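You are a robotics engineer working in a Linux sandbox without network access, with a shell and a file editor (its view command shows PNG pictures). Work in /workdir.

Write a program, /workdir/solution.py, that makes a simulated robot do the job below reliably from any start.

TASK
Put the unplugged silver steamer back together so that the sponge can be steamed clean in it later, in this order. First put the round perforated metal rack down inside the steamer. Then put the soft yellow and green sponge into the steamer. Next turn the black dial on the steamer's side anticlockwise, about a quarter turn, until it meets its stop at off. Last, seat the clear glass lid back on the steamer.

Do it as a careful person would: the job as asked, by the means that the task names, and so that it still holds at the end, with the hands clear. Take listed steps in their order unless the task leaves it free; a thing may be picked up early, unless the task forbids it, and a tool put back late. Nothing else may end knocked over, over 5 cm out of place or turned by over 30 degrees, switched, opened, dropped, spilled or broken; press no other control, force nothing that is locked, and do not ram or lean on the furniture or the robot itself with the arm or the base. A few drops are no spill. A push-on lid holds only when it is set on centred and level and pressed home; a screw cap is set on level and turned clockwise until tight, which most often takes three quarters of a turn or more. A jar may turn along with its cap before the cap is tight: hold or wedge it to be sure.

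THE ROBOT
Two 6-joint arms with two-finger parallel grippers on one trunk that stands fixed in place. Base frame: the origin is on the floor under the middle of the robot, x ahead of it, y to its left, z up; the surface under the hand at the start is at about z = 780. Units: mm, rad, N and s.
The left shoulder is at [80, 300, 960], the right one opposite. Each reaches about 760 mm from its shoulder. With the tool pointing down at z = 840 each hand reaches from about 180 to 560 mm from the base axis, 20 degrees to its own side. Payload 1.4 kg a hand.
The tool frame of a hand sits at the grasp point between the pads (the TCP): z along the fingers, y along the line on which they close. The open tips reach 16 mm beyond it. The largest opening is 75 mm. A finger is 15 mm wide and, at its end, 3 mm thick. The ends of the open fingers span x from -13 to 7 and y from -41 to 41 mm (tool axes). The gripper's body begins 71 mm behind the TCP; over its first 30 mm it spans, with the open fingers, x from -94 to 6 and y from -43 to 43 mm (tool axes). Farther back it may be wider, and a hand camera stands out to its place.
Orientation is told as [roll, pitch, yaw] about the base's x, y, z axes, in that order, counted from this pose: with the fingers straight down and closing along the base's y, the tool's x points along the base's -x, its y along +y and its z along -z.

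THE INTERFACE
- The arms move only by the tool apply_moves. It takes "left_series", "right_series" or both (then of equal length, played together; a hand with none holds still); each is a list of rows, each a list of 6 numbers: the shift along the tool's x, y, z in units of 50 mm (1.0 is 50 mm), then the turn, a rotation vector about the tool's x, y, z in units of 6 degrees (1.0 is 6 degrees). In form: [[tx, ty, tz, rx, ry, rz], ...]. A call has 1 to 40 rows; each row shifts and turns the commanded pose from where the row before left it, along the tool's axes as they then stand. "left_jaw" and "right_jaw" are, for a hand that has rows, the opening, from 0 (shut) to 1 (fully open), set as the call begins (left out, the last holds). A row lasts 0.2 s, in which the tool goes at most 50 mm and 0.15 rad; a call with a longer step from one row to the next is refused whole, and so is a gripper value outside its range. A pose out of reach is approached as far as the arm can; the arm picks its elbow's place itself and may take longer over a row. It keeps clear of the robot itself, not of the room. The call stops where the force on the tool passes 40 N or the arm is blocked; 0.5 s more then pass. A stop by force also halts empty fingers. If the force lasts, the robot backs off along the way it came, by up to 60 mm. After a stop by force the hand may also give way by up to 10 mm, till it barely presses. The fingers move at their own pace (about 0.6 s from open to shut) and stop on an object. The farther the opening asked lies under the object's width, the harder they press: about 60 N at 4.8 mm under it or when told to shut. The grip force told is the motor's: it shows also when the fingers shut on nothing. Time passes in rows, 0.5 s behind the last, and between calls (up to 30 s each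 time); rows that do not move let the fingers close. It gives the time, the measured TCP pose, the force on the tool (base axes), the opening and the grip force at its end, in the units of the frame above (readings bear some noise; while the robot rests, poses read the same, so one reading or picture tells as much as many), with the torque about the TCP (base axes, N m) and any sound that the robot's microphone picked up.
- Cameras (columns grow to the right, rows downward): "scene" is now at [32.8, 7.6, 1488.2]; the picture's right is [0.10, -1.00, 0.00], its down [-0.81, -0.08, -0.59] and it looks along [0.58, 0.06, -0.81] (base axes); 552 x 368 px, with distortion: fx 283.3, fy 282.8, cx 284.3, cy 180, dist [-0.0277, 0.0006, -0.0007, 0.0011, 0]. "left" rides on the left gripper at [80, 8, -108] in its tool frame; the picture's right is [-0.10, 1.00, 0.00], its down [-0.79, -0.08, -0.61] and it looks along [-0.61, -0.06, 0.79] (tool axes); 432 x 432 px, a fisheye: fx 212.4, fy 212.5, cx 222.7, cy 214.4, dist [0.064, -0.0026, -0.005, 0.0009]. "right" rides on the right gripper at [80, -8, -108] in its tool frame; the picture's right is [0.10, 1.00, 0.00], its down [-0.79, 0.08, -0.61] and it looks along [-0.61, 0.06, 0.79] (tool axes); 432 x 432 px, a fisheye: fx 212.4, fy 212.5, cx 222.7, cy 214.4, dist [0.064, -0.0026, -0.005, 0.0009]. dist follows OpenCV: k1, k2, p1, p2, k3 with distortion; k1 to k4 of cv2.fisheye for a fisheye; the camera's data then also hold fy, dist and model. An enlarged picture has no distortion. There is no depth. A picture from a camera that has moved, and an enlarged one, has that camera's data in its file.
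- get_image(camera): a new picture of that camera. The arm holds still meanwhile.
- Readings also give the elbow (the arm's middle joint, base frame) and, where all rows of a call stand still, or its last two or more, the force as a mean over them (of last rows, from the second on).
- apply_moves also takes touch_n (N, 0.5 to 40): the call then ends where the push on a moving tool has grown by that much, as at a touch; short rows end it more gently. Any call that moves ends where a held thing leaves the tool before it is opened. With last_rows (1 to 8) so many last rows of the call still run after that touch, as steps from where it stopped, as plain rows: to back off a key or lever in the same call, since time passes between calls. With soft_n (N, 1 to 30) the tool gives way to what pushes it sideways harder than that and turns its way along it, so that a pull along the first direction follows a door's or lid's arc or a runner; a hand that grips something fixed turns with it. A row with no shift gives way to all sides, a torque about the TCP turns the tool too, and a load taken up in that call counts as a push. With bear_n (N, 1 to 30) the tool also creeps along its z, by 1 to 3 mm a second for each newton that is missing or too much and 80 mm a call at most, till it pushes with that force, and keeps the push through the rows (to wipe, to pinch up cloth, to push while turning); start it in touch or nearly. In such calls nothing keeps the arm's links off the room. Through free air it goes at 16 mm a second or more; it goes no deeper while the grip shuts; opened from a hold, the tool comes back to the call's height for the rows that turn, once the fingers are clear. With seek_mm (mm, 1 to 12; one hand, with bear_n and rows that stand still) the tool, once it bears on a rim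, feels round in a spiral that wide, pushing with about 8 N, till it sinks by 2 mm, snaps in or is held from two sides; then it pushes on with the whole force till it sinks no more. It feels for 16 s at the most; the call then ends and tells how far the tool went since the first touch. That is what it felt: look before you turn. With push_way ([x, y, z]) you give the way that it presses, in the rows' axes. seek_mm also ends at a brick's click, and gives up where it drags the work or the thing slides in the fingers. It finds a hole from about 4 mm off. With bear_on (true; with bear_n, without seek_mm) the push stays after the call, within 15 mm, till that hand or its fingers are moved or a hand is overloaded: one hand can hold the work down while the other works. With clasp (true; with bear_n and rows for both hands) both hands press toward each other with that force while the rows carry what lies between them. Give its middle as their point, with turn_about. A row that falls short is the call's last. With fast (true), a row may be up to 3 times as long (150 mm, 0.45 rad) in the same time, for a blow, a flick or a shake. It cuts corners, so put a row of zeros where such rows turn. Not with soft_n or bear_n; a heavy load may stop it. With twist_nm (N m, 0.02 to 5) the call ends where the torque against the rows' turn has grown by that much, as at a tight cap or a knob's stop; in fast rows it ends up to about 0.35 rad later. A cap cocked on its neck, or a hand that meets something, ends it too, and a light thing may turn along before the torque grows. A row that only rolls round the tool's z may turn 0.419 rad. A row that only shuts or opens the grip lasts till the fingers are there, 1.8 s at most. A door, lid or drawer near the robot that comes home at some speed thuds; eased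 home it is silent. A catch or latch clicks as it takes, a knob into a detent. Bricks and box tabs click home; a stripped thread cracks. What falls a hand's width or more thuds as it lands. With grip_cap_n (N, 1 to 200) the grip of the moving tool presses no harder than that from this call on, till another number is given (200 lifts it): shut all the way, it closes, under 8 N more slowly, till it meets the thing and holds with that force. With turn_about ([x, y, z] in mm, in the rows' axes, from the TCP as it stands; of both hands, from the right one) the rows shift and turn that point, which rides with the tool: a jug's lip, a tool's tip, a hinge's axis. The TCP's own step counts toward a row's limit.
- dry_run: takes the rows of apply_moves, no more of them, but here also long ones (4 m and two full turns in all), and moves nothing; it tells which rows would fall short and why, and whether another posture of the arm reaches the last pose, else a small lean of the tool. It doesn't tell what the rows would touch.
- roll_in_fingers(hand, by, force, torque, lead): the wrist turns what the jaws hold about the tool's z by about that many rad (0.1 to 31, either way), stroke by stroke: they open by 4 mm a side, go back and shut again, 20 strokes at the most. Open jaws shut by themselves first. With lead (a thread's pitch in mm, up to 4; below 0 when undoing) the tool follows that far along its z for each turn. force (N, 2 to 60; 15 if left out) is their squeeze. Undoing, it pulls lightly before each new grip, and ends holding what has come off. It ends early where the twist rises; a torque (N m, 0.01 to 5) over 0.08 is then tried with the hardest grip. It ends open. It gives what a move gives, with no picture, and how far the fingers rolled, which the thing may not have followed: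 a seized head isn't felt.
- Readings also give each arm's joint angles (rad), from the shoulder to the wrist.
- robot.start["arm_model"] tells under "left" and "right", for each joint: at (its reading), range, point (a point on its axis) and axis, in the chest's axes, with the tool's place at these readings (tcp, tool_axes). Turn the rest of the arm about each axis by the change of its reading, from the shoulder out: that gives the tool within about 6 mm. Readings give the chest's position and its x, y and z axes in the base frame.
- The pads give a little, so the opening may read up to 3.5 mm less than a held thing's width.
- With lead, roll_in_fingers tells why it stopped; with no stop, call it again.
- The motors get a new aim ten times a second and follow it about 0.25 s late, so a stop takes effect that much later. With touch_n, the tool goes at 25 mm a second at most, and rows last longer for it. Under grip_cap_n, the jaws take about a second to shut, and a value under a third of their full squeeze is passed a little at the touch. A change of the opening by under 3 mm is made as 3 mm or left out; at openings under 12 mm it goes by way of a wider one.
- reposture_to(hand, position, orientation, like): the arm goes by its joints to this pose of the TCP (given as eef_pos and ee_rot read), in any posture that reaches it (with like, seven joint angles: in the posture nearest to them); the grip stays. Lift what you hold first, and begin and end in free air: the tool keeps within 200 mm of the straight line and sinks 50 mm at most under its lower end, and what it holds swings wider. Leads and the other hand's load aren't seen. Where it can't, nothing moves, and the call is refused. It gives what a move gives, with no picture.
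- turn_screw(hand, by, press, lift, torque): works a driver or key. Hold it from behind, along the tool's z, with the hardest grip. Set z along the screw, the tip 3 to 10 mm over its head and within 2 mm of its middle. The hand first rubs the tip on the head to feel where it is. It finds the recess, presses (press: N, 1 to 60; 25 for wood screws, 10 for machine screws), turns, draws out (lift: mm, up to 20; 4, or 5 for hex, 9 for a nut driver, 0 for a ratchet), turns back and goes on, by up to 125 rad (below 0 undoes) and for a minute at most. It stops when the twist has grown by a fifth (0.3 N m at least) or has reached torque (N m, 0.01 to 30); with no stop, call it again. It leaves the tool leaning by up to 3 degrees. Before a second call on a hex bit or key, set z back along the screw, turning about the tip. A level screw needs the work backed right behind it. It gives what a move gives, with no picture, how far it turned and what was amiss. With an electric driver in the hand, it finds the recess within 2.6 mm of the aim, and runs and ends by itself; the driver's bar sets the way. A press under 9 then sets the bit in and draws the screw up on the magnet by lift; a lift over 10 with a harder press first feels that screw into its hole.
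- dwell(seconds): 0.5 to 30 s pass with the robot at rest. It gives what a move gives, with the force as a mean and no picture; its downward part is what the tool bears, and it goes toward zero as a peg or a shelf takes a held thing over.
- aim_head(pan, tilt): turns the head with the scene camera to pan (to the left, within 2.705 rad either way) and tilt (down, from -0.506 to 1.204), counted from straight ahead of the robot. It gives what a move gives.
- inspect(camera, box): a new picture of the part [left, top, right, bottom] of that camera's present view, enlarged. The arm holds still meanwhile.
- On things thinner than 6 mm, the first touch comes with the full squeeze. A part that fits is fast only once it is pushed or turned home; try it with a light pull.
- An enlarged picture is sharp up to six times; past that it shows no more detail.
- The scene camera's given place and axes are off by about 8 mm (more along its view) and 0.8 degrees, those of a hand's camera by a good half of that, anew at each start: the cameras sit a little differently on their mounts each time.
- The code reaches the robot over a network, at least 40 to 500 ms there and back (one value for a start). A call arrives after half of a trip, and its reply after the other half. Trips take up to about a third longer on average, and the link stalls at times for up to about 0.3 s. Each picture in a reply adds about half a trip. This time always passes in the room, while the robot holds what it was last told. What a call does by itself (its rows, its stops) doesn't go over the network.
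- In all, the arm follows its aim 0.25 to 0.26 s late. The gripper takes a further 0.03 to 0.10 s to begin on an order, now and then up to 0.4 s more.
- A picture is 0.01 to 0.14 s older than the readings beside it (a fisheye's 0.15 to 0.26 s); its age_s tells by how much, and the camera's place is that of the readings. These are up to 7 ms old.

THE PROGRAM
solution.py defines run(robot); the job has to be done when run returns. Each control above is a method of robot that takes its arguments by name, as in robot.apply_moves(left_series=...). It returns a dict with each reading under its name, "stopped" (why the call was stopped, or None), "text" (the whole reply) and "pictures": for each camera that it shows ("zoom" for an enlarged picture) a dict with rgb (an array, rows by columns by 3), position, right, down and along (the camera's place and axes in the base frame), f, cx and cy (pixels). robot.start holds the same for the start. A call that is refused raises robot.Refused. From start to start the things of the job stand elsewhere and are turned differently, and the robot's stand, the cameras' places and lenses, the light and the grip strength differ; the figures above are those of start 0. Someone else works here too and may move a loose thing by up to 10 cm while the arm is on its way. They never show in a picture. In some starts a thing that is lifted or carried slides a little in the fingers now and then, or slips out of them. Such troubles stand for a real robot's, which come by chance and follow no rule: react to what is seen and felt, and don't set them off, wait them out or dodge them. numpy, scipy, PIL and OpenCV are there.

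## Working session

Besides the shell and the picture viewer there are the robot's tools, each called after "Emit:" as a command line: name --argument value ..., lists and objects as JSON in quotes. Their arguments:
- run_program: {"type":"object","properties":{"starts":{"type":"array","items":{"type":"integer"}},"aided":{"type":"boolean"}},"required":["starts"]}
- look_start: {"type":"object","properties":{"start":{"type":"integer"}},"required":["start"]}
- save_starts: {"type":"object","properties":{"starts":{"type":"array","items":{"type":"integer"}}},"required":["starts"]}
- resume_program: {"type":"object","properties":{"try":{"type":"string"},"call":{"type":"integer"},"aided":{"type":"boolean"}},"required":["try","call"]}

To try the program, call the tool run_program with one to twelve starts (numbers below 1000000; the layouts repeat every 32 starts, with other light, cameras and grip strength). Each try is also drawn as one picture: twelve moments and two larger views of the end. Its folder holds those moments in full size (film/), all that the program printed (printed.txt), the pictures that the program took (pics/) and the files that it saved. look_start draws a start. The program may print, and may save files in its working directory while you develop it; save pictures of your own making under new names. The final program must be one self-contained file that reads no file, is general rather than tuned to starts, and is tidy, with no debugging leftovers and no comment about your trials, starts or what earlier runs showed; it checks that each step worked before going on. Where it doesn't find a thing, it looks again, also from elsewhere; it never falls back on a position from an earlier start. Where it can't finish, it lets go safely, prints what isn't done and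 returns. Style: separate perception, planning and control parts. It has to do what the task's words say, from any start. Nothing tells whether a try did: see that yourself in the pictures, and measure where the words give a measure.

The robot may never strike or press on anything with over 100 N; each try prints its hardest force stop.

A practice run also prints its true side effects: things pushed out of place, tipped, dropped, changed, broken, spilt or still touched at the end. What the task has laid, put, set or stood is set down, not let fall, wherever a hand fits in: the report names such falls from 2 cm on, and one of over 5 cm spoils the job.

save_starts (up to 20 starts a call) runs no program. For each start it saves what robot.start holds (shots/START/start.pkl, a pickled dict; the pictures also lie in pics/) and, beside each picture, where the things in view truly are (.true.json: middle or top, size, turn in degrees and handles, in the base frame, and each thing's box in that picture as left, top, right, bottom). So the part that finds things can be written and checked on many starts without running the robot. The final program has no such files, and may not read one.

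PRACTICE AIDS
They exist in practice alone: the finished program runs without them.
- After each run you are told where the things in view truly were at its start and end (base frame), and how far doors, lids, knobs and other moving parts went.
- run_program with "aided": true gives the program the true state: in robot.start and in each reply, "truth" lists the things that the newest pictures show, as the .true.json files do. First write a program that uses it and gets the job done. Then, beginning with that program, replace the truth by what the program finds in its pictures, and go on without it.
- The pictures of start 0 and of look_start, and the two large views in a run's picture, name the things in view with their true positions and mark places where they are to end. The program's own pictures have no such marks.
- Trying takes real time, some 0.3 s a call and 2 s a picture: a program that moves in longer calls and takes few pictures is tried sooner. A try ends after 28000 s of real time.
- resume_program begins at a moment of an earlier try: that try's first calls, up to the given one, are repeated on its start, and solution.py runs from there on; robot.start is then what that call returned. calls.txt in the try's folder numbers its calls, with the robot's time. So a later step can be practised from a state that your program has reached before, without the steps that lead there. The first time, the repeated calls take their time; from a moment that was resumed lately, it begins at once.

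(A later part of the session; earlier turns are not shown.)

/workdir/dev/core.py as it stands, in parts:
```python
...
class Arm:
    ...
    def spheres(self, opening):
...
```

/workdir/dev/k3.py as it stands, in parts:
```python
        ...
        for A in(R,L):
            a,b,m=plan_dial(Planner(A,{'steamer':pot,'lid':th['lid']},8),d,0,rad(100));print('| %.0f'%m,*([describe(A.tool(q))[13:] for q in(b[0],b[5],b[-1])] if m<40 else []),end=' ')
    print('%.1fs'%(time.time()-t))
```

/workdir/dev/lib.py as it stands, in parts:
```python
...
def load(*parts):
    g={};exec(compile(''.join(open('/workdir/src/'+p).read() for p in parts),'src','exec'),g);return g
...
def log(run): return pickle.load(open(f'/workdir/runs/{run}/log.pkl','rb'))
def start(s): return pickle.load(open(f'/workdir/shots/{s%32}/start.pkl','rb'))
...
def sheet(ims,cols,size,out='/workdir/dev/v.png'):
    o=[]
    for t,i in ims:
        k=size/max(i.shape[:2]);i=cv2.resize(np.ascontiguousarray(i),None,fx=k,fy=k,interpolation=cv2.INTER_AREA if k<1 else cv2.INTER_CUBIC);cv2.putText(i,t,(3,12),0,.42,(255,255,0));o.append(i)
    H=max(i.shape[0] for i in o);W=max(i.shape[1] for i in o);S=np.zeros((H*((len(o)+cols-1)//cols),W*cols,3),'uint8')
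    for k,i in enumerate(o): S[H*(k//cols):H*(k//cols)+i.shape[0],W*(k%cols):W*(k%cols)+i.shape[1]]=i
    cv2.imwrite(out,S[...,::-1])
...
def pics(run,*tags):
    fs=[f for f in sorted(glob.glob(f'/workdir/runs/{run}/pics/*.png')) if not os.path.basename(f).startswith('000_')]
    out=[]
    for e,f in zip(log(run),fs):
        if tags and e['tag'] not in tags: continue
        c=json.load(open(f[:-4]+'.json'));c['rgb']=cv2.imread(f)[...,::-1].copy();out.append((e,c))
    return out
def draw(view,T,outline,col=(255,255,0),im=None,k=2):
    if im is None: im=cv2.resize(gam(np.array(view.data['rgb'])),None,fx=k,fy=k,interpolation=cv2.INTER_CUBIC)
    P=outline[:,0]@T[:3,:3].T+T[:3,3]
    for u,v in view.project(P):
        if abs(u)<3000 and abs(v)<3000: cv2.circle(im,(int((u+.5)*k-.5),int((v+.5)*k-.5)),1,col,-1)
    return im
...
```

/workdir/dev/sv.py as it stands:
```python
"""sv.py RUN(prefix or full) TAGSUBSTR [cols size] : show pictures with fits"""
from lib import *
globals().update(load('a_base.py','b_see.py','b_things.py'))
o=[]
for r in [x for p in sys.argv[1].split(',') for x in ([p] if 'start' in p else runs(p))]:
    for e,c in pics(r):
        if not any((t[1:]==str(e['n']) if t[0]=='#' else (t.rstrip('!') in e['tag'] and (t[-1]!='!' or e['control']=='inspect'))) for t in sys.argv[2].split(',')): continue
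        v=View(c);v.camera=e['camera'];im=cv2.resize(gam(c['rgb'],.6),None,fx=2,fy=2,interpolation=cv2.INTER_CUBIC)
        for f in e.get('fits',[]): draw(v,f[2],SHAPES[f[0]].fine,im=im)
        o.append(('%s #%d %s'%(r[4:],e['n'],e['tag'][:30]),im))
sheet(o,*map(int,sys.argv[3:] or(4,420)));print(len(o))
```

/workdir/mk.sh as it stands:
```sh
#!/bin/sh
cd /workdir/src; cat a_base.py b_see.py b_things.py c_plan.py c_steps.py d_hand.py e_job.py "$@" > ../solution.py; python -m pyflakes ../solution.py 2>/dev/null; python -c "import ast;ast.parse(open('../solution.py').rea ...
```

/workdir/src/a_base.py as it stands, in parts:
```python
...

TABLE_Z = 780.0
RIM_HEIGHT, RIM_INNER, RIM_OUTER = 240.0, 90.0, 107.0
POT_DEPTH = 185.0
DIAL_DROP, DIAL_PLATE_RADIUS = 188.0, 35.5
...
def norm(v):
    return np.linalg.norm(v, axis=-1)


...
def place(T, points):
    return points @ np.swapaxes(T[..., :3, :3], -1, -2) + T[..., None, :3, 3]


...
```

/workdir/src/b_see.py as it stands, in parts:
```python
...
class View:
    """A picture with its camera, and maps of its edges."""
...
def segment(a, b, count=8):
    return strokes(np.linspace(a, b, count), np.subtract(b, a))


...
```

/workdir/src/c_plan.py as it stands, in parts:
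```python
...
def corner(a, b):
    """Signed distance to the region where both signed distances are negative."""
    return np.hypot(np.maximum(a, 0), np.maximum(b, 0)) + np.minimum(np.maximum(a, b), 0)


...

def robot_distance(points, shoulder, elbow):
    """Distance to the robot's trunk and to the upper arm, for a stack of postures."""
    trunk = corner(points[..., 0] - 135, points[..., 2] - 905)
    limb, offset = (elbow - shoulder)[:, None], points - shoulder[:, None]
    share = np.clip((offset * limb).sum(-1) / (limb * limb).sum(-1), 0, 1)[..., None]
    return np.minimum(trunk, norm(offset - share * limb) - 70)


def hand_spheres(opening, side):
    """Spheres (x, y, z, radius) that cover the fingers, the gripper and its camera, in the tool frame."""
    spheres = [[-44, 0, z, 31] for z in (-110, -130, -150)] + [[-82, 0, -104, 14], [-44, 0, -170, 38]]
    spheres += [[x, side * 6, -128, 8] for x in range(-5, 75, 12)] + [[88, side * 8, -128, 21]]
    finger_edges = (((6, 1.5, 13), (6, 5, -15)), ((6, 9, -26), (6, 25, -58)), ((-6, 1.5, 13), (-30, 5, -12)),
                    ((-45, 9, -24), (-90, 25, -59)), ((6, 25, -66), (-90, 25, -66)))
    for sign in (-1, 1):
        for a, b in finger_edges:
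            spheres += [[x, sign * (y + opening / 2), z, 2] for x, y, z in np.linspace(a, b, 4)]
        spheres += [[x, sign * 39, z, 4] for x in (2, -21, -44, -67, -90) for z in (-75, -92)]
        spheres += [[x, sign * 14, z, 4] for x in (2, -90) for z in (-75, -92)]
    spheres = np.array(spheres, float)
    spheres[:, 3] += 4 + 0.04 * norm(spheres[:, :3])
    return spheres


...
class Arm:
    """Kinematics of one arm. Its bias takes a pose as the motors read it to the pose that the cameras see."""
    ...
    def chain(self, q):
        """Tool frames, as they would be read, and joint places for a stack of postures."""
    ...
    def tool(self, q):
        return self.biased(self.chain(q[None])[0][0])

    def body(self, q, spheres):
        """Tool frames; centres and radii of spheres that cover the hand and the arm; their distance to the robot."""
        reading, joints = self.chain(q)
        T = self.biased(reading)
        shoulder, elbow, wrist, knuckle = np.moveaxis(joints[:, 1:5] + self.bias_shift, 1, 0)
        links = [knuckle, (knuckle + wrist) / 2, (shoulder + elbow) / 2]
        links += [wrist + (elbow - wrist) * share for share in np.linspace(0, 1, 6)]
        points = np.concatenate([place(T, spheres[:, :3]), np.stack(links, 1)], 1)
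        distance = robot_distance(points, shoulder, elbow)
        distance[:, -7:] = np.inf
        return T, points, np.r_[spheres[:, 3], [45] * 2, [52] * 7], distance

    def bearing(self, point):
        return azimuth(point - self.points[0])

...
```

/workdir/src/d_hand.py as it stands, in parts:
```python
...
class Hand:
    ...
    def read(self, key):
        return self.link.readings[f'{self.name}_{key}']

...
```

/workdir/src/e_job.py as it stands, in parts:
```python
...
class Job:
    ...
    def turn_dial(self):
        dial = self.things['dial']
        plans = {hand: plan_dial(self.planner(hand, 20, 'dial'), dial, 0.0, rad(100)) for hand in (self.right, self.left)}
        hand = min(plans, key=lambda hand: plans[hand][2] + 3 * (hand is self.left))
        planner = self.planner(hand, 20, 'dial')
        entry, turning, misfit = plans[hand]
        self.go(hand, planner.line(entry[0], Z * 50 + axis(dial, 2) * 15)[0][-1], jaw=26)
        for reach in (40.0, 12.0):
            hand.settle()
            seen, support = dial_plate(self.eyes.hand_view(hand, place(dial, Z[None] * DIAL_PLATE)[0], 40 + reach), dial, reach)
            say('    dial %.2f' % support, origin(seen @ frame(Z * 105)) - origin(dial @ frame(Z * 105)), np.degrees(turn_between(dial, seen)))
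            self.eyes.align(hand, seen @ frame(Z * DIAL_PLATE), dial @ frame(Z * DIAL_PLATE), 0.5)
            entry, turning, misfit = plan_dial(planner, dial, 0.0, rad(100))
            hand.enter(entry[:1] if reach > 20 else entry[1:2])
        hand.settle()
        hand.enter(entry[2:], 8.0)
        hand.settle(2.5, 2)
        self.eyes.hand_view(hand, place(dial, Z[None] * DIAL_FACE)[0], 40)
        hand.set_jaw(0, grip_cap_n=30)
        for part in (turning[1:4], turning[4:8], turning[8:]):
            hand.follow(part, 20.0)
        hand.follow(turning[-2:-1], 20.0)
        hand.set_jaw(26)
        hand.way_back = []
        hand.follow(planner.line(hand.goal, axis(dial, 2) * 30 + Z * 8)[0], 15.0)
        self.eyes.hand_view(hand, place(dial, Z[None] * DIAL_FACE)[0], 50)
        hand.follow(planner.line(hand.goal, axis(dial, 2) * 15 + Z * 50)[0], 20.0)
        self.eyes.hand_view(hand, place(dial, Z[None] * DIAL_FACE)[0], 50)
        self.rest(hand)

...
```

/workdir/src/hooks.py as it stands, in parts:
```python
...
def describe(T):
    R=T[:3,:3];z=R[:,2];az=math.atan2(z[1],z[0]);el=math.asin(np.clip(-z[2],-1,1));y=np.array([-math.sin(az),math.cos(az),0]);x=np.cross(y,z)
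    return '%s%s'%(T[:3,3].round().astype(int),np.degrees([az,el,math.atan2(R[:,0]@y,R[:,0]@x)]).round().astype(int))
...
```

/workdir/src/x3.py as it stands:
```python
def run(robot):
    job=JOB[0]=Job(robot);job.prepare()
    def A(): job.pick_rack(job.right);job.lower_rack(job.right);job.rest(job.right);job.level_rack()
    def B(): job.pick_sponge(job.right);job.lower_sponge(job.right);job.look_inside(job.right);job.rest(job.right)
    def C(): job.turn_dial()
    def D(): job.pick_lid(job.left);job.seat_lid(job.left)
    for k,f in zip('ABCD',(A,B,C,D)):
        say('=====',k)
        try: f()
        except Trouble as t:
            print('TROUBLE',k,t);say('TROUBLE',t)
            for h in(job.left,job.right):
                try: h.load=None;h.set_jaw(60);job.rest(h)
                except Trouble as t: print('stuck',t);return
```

View /workdir/dev/v.png

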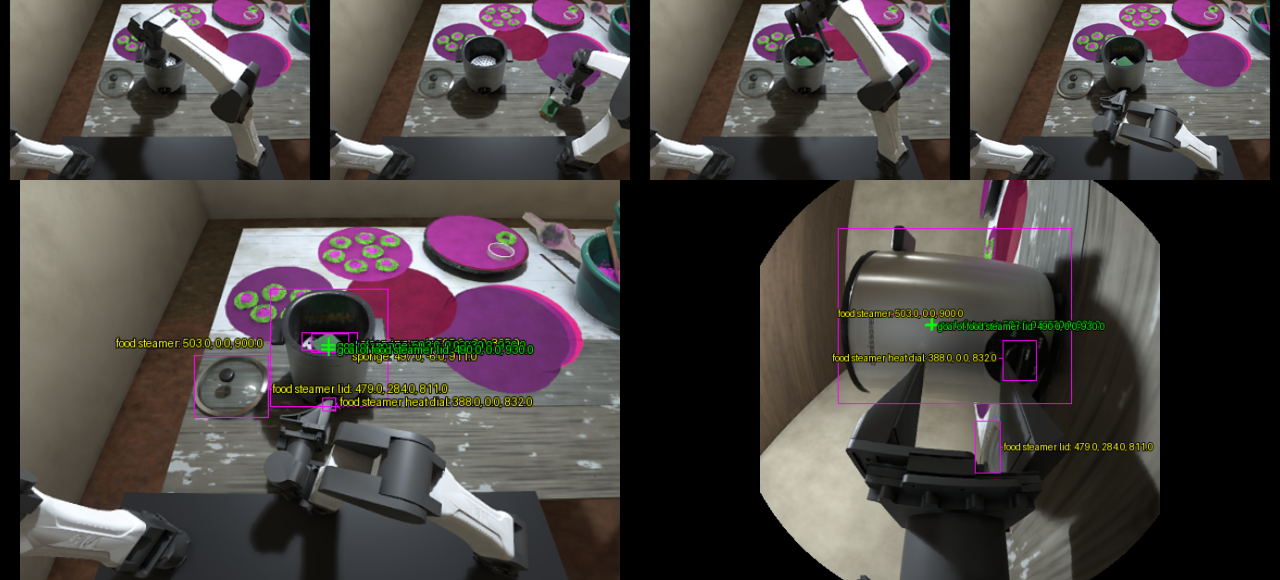

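```bash
cd /workdir/dev; cat > s2.py <<'E'
from lib import *
globals().update(load('a_base.py','b_see.py','b_things.py','c_plan.py','c_steps.py','d_hand.py','hooks.py'))
A=Arm(start(3),'right');e=log('014_start3')[-1];q=np.array(e['readings']['right_joint angles'])[Arm.JOINTS];print(A.chain(q[None])[1],np.degrees(q))
o=[]
L=[(e,c) for r in('011_start3','011_start7','011_start2') for e,c in pics(r,'hsponge')]+pics('011_start3','all')+[x for x in pics('014_start3') if x[0]['n'] in(71,74)]
for e,c in L:
    v=View(c);im=None
    for z,col in((900,(255,255,0)),(860,(0,255,255)),(820,(255,0,0))): im=draw(v,np.eye(4),segment((165,-400,z),(165,400,z),41),col,im)
    o.append((e['tag'],im))
sheet(o,3,560)
E
python s2.py
```

```text
[[[  60.1 -299.9  919. ]
  [  66.2 -280.9  959.9]
  [ 125.4  -98.7 1141.5]
  [ 162.4   15.3  919.5]
  [ 188.1   94.7  928.2]
  [ 217.9   73.2  890.1]]] [ 72.   46.5 118.9 -53.2 173.5 -66.9]
```

View /workdir/dev/v.png

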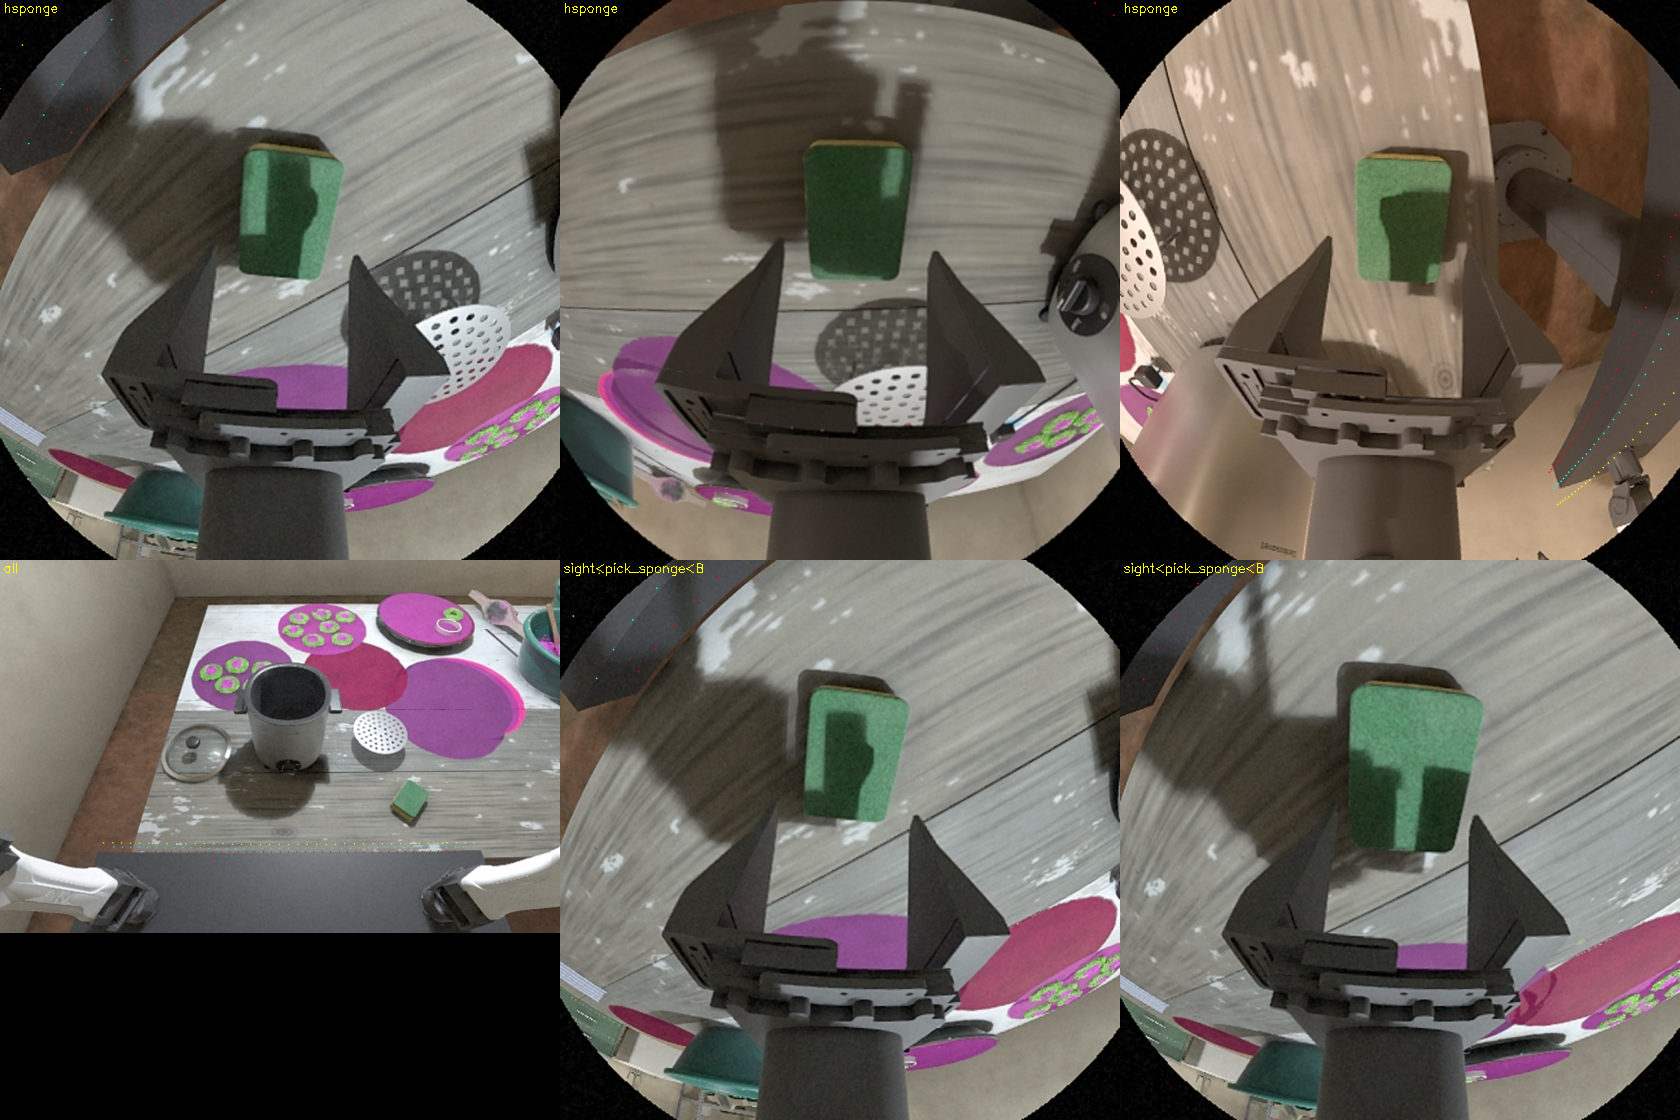

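```bash
cd /workdir/src; python - <<'E'
s=open('c_plan.py').read()
a=s.index('def robot_distance');b=s.index('def hand_spheres')
s=s[:a]+'''def limb_distance(points, start, end):
    limb, offset = (end - start)[:, None], points - start[:, None]
    share = np.clip((offset * limb).sum(-1) / (limb * limb).sum(-1), 0, 1)[..., None]
    return norm(offset - share * limb)


'''+s[b:]
a=s.index('        links = [knuckle');b=s.index('    def bearing')
s=s[:a]+'''        hand = np.concatenate([place(T, spheres[:, :3]), np.stack([knuckle, (knuckle + wrist) / 2], 1)], 1)
        forearm = np.stack([wrist + (elbow - wrist) * share for share in np.linspace(0, 1, 6)], 1)
        points = np.concatenate([hand, forearm], 1)
        distance = corner(points[..., 0] - TRUNK_FRONT, points[..., 2] - TRUNK_TOP)
        distance[:, :-6] = np.minimum(distance[:, :-6], limb_distance(hand, shoulder, elbow) - 65)
        return T, points, np.r_[spheres[:, 3], 45, 45, [52] * 6], distance

'''+s[b:]
open('c_plan.py','w').write(s)
s=open('a_base.py').read()
s=s.replace("TABLE_Z = 780.0\n","TABLE_Z = 780.0\nTRUNK_FRONT, TRUNK_TOP = 150.0, 900.0\n")
open('a_base.py','w').write(s)
E
cd ../dev; python - <<'E'
s=open('k3.py').read()
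s=s.replace("describe(A.tool(q))[13:]","'['+describe(A.tool(q)).split('][')[1]").replace("'lid':th['lid']},8)","'lid':th['lid']},20)").replace("if m<40","if m<35")
open('k3.py','w').write(s)
E
export OMP_NUM_THREADS=1; python k3.py dial 0 1 2 3 4 5 6 7 8 > o1.txt & python k3.py dial 13 15 19 24 25 26 27 28 > o2.txt; wait; cat o1.txt o2.txt
```

```text
0 r614 dial [ 590. -102.  832.] az 82 | 18 [81  3 90] [76 18 41] [ 80  27 -11] | 56 2.0s
1 r423 dial [ 398. -159.  832.] az 82 | 21 [77  3 89] [71 17 41] [ 78  27 -11] | 52 1.9s
2 r635 dial [528. -23. 832.] az 4 | 10 [-9  3 89] [19 21 44] [  1  26 -11] | 11 [ 3  3 90] [ 7 15 42] [  1  28 -11] 1.6s
3 r518 dial [383.  -0. 832.] az 0 | 17 [-17   4 -91] [  14   29 -134] [-17  34 169] | 13 [17  4 91] [ 5 16 42] [ -3  28 -11] 2.0s
4 r547 dial [433. -50. 832.] az 0 | 14 [-21   3  89] [13 20 44] [ -3  26 -11] | 13 [-1  3 90] [ 1 14 42] [ -4  28 -11] 1.8s
5 r539 dial [460. -65. 832.] az 76 | 15 [75  3 90] [76 18 42] [ 73  27 -11] | 37 1.7s
6 r502 dial [373.   6. 832.] az -9 | 16 [-17   5 -91] [   4   30 -134] [-16  33 169] | 15 [18  5 92] [ 4 17 43] [-12  28 -11] 2.0s
7 r424 dial [ 403. -192.  832.] az 82 | 24 [71  3 89] [67 17 40] [ 76  27 -11] | 57 1.5s
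8 r471 dial [348. -55. 832.] az -1 | 26 [10 26 93] [15 21 44] [ -3  26 -11] | 24 [21  7 92] [26 23 45] [ -2  41 -12] 1.5s
13 r457 dial [371.  48. 832.] az -52 | 16 [-16   6 -86] [ -16   31 -131] [-44  44 169] | 31 [-84  10  85] [-50  23  43] [-55  27 -11] 2.1s
15 r610 dial [473.   3. 832.] az 18 | 13 [-6  5 88] [31 20 44] [ 14  27 -11] | 16 [17  3 90] [14 13 42] [ 14  28 -11] 1.8s
19 r558 dial [ 473. -100.  832.] az 15 | 18 [-25   5  87] [25 20 44] [ 11  27 -11] | 16 [14  3 90] [10 13 42] [ 11  28 -11] 1.5s
24 r558 dial [447. -57. 832.] az 3 | 13 [-22   4  89] [16 20 44] [  0  26 -11] | 13 [ 2  3 90] [ 3 14 42] [ -1  28 -11] 1.6s
25 r531 dial [383.  -0. 832.] az 0 | 17 [-17   4 -91] [  14   29 -134] [-17  34 169] | 13 [17  4 91] [ 5 16 42] [ -3  28 -11] 1.8s
26 r492 dial [ 428. -126.  832.] az 61 | 13 [71  4 90] [65 19 43] [ 58  27 -11] | 46 1.7s
27 r588 dial [433.  50. 832.] az 0 | 9 [-6  3 90] [16 21 44] [ -2  26 -11] | 11 [ 7  3 90] [ 4 15 43] [ -4  28 -11] 1.7s
28 r512 dial [381. -42. 832.] az 7 | 20 [-2 20 86] [17 21 43] [  4  26 -11] | 13 [16  4 91] [ 6 15 42] [  4  28 -11] 1.6s
```

```bash
cd /workdir/src; sed -i 's/plans\[hand\]\[2\] + 3 \* (hand is self.left)/plans[hand][2]/' e_job.py; sed -i "s/zip('ABCD',(A,B,C,D))/zip('CD',(C,D))/" x3.py; ../mk.sh hooks.py x3.py
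```

```text
(no output)
```

Emit:
run_program --starts '[3,0]' --aided true

```text
start 3: the program ran to its end; ended at 103 s after 53 calls; force stops 0; side effects: none; picture: runs/015_start3/film.png
truly, at the start (base frame, mm): steaming rack middle [512.0, -278.0, 810.0], turned -6.0 degrees; food steamer middle [503.0, 0.0, 900.0], turned -90.0 degrees; sponge middle [310.0, -330.0, 796.0]; food steamer heat dial middle [388.0, 0.0, 832.0], turned to 120.0 degrees (shut 210.0, open 0.0); food steamer lid middle [479.0, 284.0, 811.0], turned -105.0 degrees; net mat middle [647.0, -542.0, 782.0], its own corners [[798.0, -680.0, 783.0], [801.0, -407.0, 781.0], [512.0, -389.0, 781.0], [493.0, -677.0, 782.0]], 100% lying open; raw flower cracker middle [778.0, 220.0, 786.0]; raw flower cracker middle [759.0, 128.0, 786.0]; food steamer cord middle [715.0, 27.0, 793.0]; net mat middle [713.0, -600.0, 784.0], its own corners [[866.0, -735.0, 783.0], [848.0, -448.0, 782.0], [574.0, -452.0, 782.0], [566.0, -738.0, 785.0]], 100% lying open
truly, at the end (base frame, mm): steaming rack middle [512.0, -278.0, 810.0], turned -6.0 degrees; food steamer middle [503.0, 0.0, 900.0], turned -90.0 degrees; sponge middle [310.0, -330.0, 796.0]; food steamer heat dial middle [388.0, 0.0, 832.0], turned to 121.2 degrees (shut 210.0, open 0.0); food steamer lid middle [498.0, -4.0, 1050.0], turned -74.0 degrees
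truly, parts that move: food steamer heat dial turns from 210 (shut) to 0 (open) degrees: 120 at the start, 120 to 121.2 on the way, 121.2 at the end
TROUBLE C the left arm fell short: stopped in row 1 (left hand): the held thing left the tool; the commanded pose is now the measured one
TROUBLE D the lid is not to be seen in the fingers

start 0: the program ran to its end; ended at 123 s after 60 calls; force stops 0; side effects: steamer lid was dropped, not set down; picture: runs/015_start0/film.png
truly, at the start (base frame, mm): steaming rack middle [671.0, -267.0, 810.0], turned -23.0 degrees; food steamer middle [607.0, 17.0, 900.0], turned -8.0 degrees; sponge middle [418.0, -193.0, 796.0]; food steamer heat dial middle [591.0, -97.0, 832.0], turned to 120.0 degrees (shut 210.0, open 0.0); food steamer lid middle [428.0, 296.0, 811.0], turned 19.0 degrees
truly, at the end (base frame, mm): steaming rack middle [671.0, -267.0, 810.0], turned -23.0 degrees; food steamer middle [612.0, 18.0, 900.0], turned -4.0 degrees; sponge middle [419.0, -226.0, 796.0]; food steamer heat dial middle [603.0, -97.0, 832.0], turned to 210.0 degrees (shut 210.0, open 0.0); food steamer lid middle [603.0, 16.0, 1050.0], turned -31.0 degrees
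truly, parts that move: food steamer heat dial turns from 210 (shut) to 0 (open) degrees: 120 at the start, 111.8 to 210 on the way, 210 at the end
TROUBLE D the lid is not to be seen in the fingers
```

```bash
cd /workdir; sed -n '/^=====/,$p' runs/015_start3/trace.txt | cut -c1-200; sed -n '/^=====/,/^===== D/p' runs/015_start0/trace.txt | cut -c1-200;  tail -12 runs/015_start0/trace.txt | cut -c1-200; cd dev; python sv.py 015 'turn_dial!,weigh' 4 420
```

```text
===== C
    plan_dial 18
    plan_dial 13
  18 l go<turn_dial [336   2 887][18 12 91] lag [1 0 0] 0.5 sag [0 0 0 0 0 0] F [1 6 1] op 26.2
    dial 0.84 [13.3  5.9  0.6] [-0.   1.   0.5]
    plan_dial 12
  21 l turn_dial<C [342   1 835][20  7 92] lag [1 0 0] 0.5 sag [0 0 0 0 0 0] F [-1  0  2] op 26.2
    dial 0.75 [-0.5 -2.4 -1.8] [-0.   0.4  0.4]
    plan_dial 12
  24 l turn_dial<C [349   2 830][19  6 92] lag [ 1 -2  5] 0.7 sag [0 0 0 0 0 0] F [-1 -3  0] op 26.2
  25 l settle<turn_dial [352  -1 835][19  5 92] lag [-2  1  0] 0.3 sag [0 0 0 0 0 0] F [ 0 -5 -4] op 26.2
  26 l turn_dial<C [366  -2 837][19  4 91] lag [-1  1 -3] 0.1 sag [0 0 0 0 0 0] F [-3 -1  1] op 26.5
  27 l settle<turn_dial [366  -2 836][19  4 91] lag [ 0  0 -3] 0.2 sag [0 0 0 0 0 0] F [-2  1  3] op 26.2
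      TRUE dial c [388.0, 0.0, 832.0] n 120.1
  28 l settle<turn_dial [364   0 833][19  4 91] lag [ 1 -1  1] 0.4 sag [0 0 0 0 0 0] F [-1  4  3] op 26.5
      TRUE dial c [388.0, 0.0, 832.0] n 121.1
   !! 31 stopped in row 1 (left hand): the held thing left the tool; the commanded pose is now the measured one [('stopped in row 1 (left hand)', 'the held thing left the tool; the commanded pose is n
  31 l set_jaw<turn_dial [364  -1 830][19  4 90] lag [0 0 0] 0.1 sag [0 0 0 0 0 0] F [-2 -4 -1] op 9.2
TROUBLE the left arm fell short: stopped in row 1 (left hand): the held thing left the tool; the commanded pose is now the measured one
      TRUE dial c [388.0, 0.0, 832.0] n 121.2
  32 l set_jaw<run [364  -3 831][19  3 90] lag [ 0  2 -1] 0.3 sag [0 0 0 0 0 0] F [ 0 -2  0] op 60.5
  33 l leave<rest [322  -1 887][18 11 91] lag [1 0 1] 0.6 sag [0 0 0 0 0 0] F [1 3 0] op 60.5
  34 l go<rest [ 234  626 1014][63 60  1] lag [ 0  0 -4] 0.5 sag [0 0 0 0 0 0] F [4 4 4] op 60.5
  35 r set_jaw<run [ 234 -625 1008][-62  60   0] lag [ 0 -1  2] 0.4 sag [0 0 0 0 0 0] F [0 0 0] op 60.0
===== D
    37 fit lid measure<find 0.69 [471.2 285.6 779.1] yaw -17 tilt 0.3 high 20 off [ 3. -2. -1.] [ 0. -0. 13.]
      TRUE lid c [450.0, 291.0, 811.0] y -104.0 t 0
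  38 l go<pick_lid [447 326 884][-59  33   1] lag [2 0 0] 0.7 sag [0 0 0 0 0 0] F [-4 -3  0] op 70.4
    39 fit lid sight<pick_lid 0.43 [442.2 285.  773.6] yaw -17 tilt 5.1 high -157 off [-29.  -1.  -6.] [-2.  5. -0.]
  40 l pick_lid<D [454 320 870][-63  33   1] lag [ 1  0 -1] 0.5 sag [0 0 0 0 0 0] F [-5 -6  0] op 70.4
    41 fit lid sight<pick_lid 0.28 [470.9 287.9 783.2] yaw -13 tilt 0.6 high -107 off [-0.  2.  3.] [-1.  0.  4.]
  42 l pick_lid<D [469 285 836][-68  33   0] lag [2 0 0] 0.8 sag [0 0 0 0 0 0] F [0 0 2] op 70.4
  43 l set_jaw<pick_lid [469 285 836][-68  33   0] lag [2 1 0] 0.6 sag [0 0 0 0 0 0] F [2 1 2] op 43.2
      TRUE lid c [442.0, 293.0, 845.0] y -104.0 t 3
  44 l pick_lid<D [463 286 870][-69  34  -2] lag [ 8  0 15] 3.4 sag [0 0 0 0 0 0] F [ 4  4 -7] op 43.2
      TRUE lid c [449.0, 294.0, 910.0] y -104.0 t 1
  45 l pick_lid<D [469 289 935][-67  34   1] lag [ 1 -3  0] 1.9 sag [ 0 -1 -1  0 -2  0] F [ 6  4 -4] op 43.2
      TRUE lid c [477.0, -9.0, 1098.0] y -76.0 t 4
  46 l go<seat_lid [ 480   -2 1112][-41  38  -2] lag [15  3 21] 6.3 sag [ 0 -1 -1 -1 -3  0] F [ -9   7 -12] op 43.2
      TRUE lid c [491.0, -7.0, 1115.0] y -73.0 t 2
  47 l settle<seat_lid [ 495    2 1129][-37  34  -1] lag [0 0 5] 1.6 sag [-1 -1 -2 -3 -1  0] F [ -6   3 -11] op 43.2
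      TRUE lid c [494.0, -5.0, 1123.0] y -72.0 t 3
  48 l settle<seat_lid [ 496    2 1137][-36  33   0] lag [-1 -1 -3] 0.3 sag [ 0 -2 -2 -4 -1  0] F [ 9 -6  3] op 43.2
      TRUE lid c [493.0, -6.0, 1116.0] y -72.0 t 3
  49 l settle<seat_lid [ 495    1 1130][-37  33   0] lag [0 0 3] 0.8 sag [ 0 -2 -1 -4 -1  0] F [ 6 -3  2] op 43.2
    50 fit lid measure<weigh 0.25 [ 512.9   -2.3 1049.6] yaw 15 tilt 1.1 high 43 off [ 17.  -5. -25.] [ 0. -1.  0.]
TROUBLE the lid is not to be seen in the fingers
      TRUE lid c [498.0, -4.0, 1050.0] y -74.0 t 2
  51 l set_jaw<run [ 501   -4 1164][-36  27   0] lag [ -6   5 -30] 5.7 sag [ 0 -2 -1 -4 -1  0] F [ 2 -1  1] op 60.3
  52 l go<rest [ 235  623 1013][63 60  0] lag [-1  3 -3] 0.5 sag [0 0 0 0 0 0] F [ 0 -1 -2] op 60.3
  53 r set_jaw<run [ 234 -625 1008][-62  60   0] lag [ 0 -1  2] 0.4 sag [0 0 0 0 0 0] F [0 0 1] op 60.0
===== C
    plan_dial 40
    plan_dial 54
  17 r go<turn_dial [ 569 -152  885][31  4 89] lag [0 1 1] 0.3 sag [0 0 0 0 0 0] F [ 0 -1  4] op 26.4
    dial 0.62 [  5.7   2.2 -12.3] [-0.6  0.1 -3.2]
    plan_dial 40
  20 r turn_dial<C [ 570 -137  838][30  4 89] lag [ 1  0 -1] 0.1 sag [0 0 0 0 0 0] F [-2 -1  3] op 26.4
    dial 0.61 [ 2.  -2.6  0.9] [ 0.1 -0.   4.5]
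    plan_dial 38
  23 r turn_dial<C [ 572 -127  839][32  4 88] lag [ 2  0 -2] 0.3 sag [0 0 0 0 0 0] F [-4  0  4] op 26.4
  24 r settle<turn_dial [ 575 -129  837][33  4 88] lag [-1  1 -1] 0.4 sag [ 0  0 -1  0  0  0] F [-2  1  3] op 26.4
      TRUE sponge c [419.0, -192.0, 796.0]
      TRUE dial c [591.0, -97.0, 832.0] n 115.9
  25 r turn_dial<C [ 581 -115  835][37  5 87] lag [-2  6  0] 1.0 sag [ 0  0 -1  0  0  0] F [-7 -3  6] op 26.4
      TRUE dial c [591.0, -97.0, 832.0] n 113.7
  26 r settle<turn_dial [ 581 -115  836][37  5 86] lag [-3  5 -1] 1.0 sag [1 0 0 1 0 0] F [-2 -4  1] op 26.4
      TRUE dial c [591.0, -97.0, 832.0] n 111.8
  27 r settle<turn_dial [ 582 -114  836][37  5 87] lag [-3  5 -1] 1.0 sag [1 0 0 1 0 0] F [-1 -5  0] op 26.4
      TRUE sponge c [420.0, -192.0, 796.0]
      TRUE dial c [592.0, -97.0, 832.0] n 120.9
  30 r set_jaw<turn_dial [ 581 -114  835][37  5 87] lag [-2  4  0] 0.7 sag [1 0 0 1 0 0] F [ 0 -5  0] op 9.3
      TRUE steamer c [610.0, 18.0, 900.0] y -5.0 t 0
      TRUE sponge c [419.0, -190.0, 796.0]
      TRUE dial c [600.0, -97.0, 833.0] n 133.1
  31 r turn_dial<C [ 591 -114  837][35  3 70] lag [ 5  6 22] 5.5 sag [1 0 0 1 0 0] F [-7 -6  0] op 11.1
      TRUE steamer c [612.0, 18.0, 900.0] y -4.0 t 0
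      TRUE sponge c [419.0, -226.0, 796.0]
      TRUE dial c [605.0, -97.0, 832.0] n 192.9
   !! 32 None [('heard', 'click')]
  32 r turn_dial<C [ 595 -119  850][71 23 20] lag [-7  8 -2] 1.7 sag [1 0 0 1 0 0] F [-1 -4  1] op 10.5
      TRUE dial c [605.0, -97.0, 832.0] n 210.0
   !! 33 None [('heard', 'click')]
  33 r turn_dial<C [ 593 -121  850][ 69  31 -12] lag [ -9   9 -12] 1.8 sag [1 0 0 1 0 0] F [ 5 -4  1] op 10.2
      TRUE dial c [605.0, -97.0, 832.0] n 209.8
  34 r turn_dial<C [ 594 -122  850][74 27 -2] lag [ -7  10 -10] 1.9 sag [1 0 0 1 0 0] F [-7 -4  4] op 9.3
      TRUE dial c [605.0, -97.0, 832.0] n 210.0
  35 r set_jaw<turn_dial [ 589 -113  844][76 27  0] lag [-2  1 -4] 0.5 sag [1 0 0 1 0 0] F [-5 -2  1] op 26.4
      TRUE dial c [603.0, -97.0, 832.0] n 210.0
  36 r turn_dial<C [ 579 -133  846][77 27  0] lag [ 2 -8  3] 1.3 sag [1 0 0 1 0 0] F [ 8  1 -2] op 26.4
  39 r turn_dial<C [ 573 -147  893][77 27  1] lag [ 6 -9  5] 1.8 sag [1 0 0 1 0 0] F [-4  1 -2] op 26.4
  42 r go<rest [ 232 -630 1009][-62  60   0] lag [1 4 1] 0.2 sag [0 0 0 0 0 0] F [ 2 -2  2] op 26.4
===== D
      TRUE lid c [602.0, 14.0, 1128.0] y -31.0 t 8
  54 l settle<seat_lid [ 607   17 1144][-27  25   0] lag [  0   2 -11] 1.5 sag [ 0 -1 -3 -5  0  0] F [-6  4 -6] op 43.2
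      TRUE lid c [599.0, 16.0, 1096.0] y -31.0 t 4
  55 l settle<seat_lid [ 607   18 1112][-27  30   0] lag [-1  1 21] 3.0 sag [ 0 -1 -2 -4  0  0] F [-3  2 -7] op 43.2
      TRUE lid c [600.0, 16.0, 1131.0] y -31.0 t 9
  56 l settle<seat_lid [ 607   20 1146][-27  25   0] lag [  0  -1 -13] 1.6 sag [ 0 -2 -3 -5  0  0] F [ 2 -1 -3] op 43.2
    57 fit lid measure<weigh 0.33 [ 617.5   17.6 1081. ] yaw -39 tilt 4.6 high -3 off [ 7. -1. -9.] [  2.  -2. -10.]
TROUBLE the lid is not to be seen in the fingers
      TRUE lid c [603.0, 16.0, 1050.0] y -31.0 t 3
  58 l set_jaw<run [ 609   18 1189][-27  18   0] lag [ -3   1 -56] 8.9 sag [ 0 -2 -3 -5  0  0] F [-1  1 -2] op 60.3
  59 l go<rest [ 234  627 1010][62 60  0] lag [ 0 -1  0] 0.5 sag [0 0 0 0 0 0] F [2 4 2] op 60.3
  60 r set_jaw<run [ 232 -628 1009][-62  60   0] lag [2 2 1] 0.4 sag [0 0 0 0 0 0] F [ 1 -2  2] op 60.3
10
```

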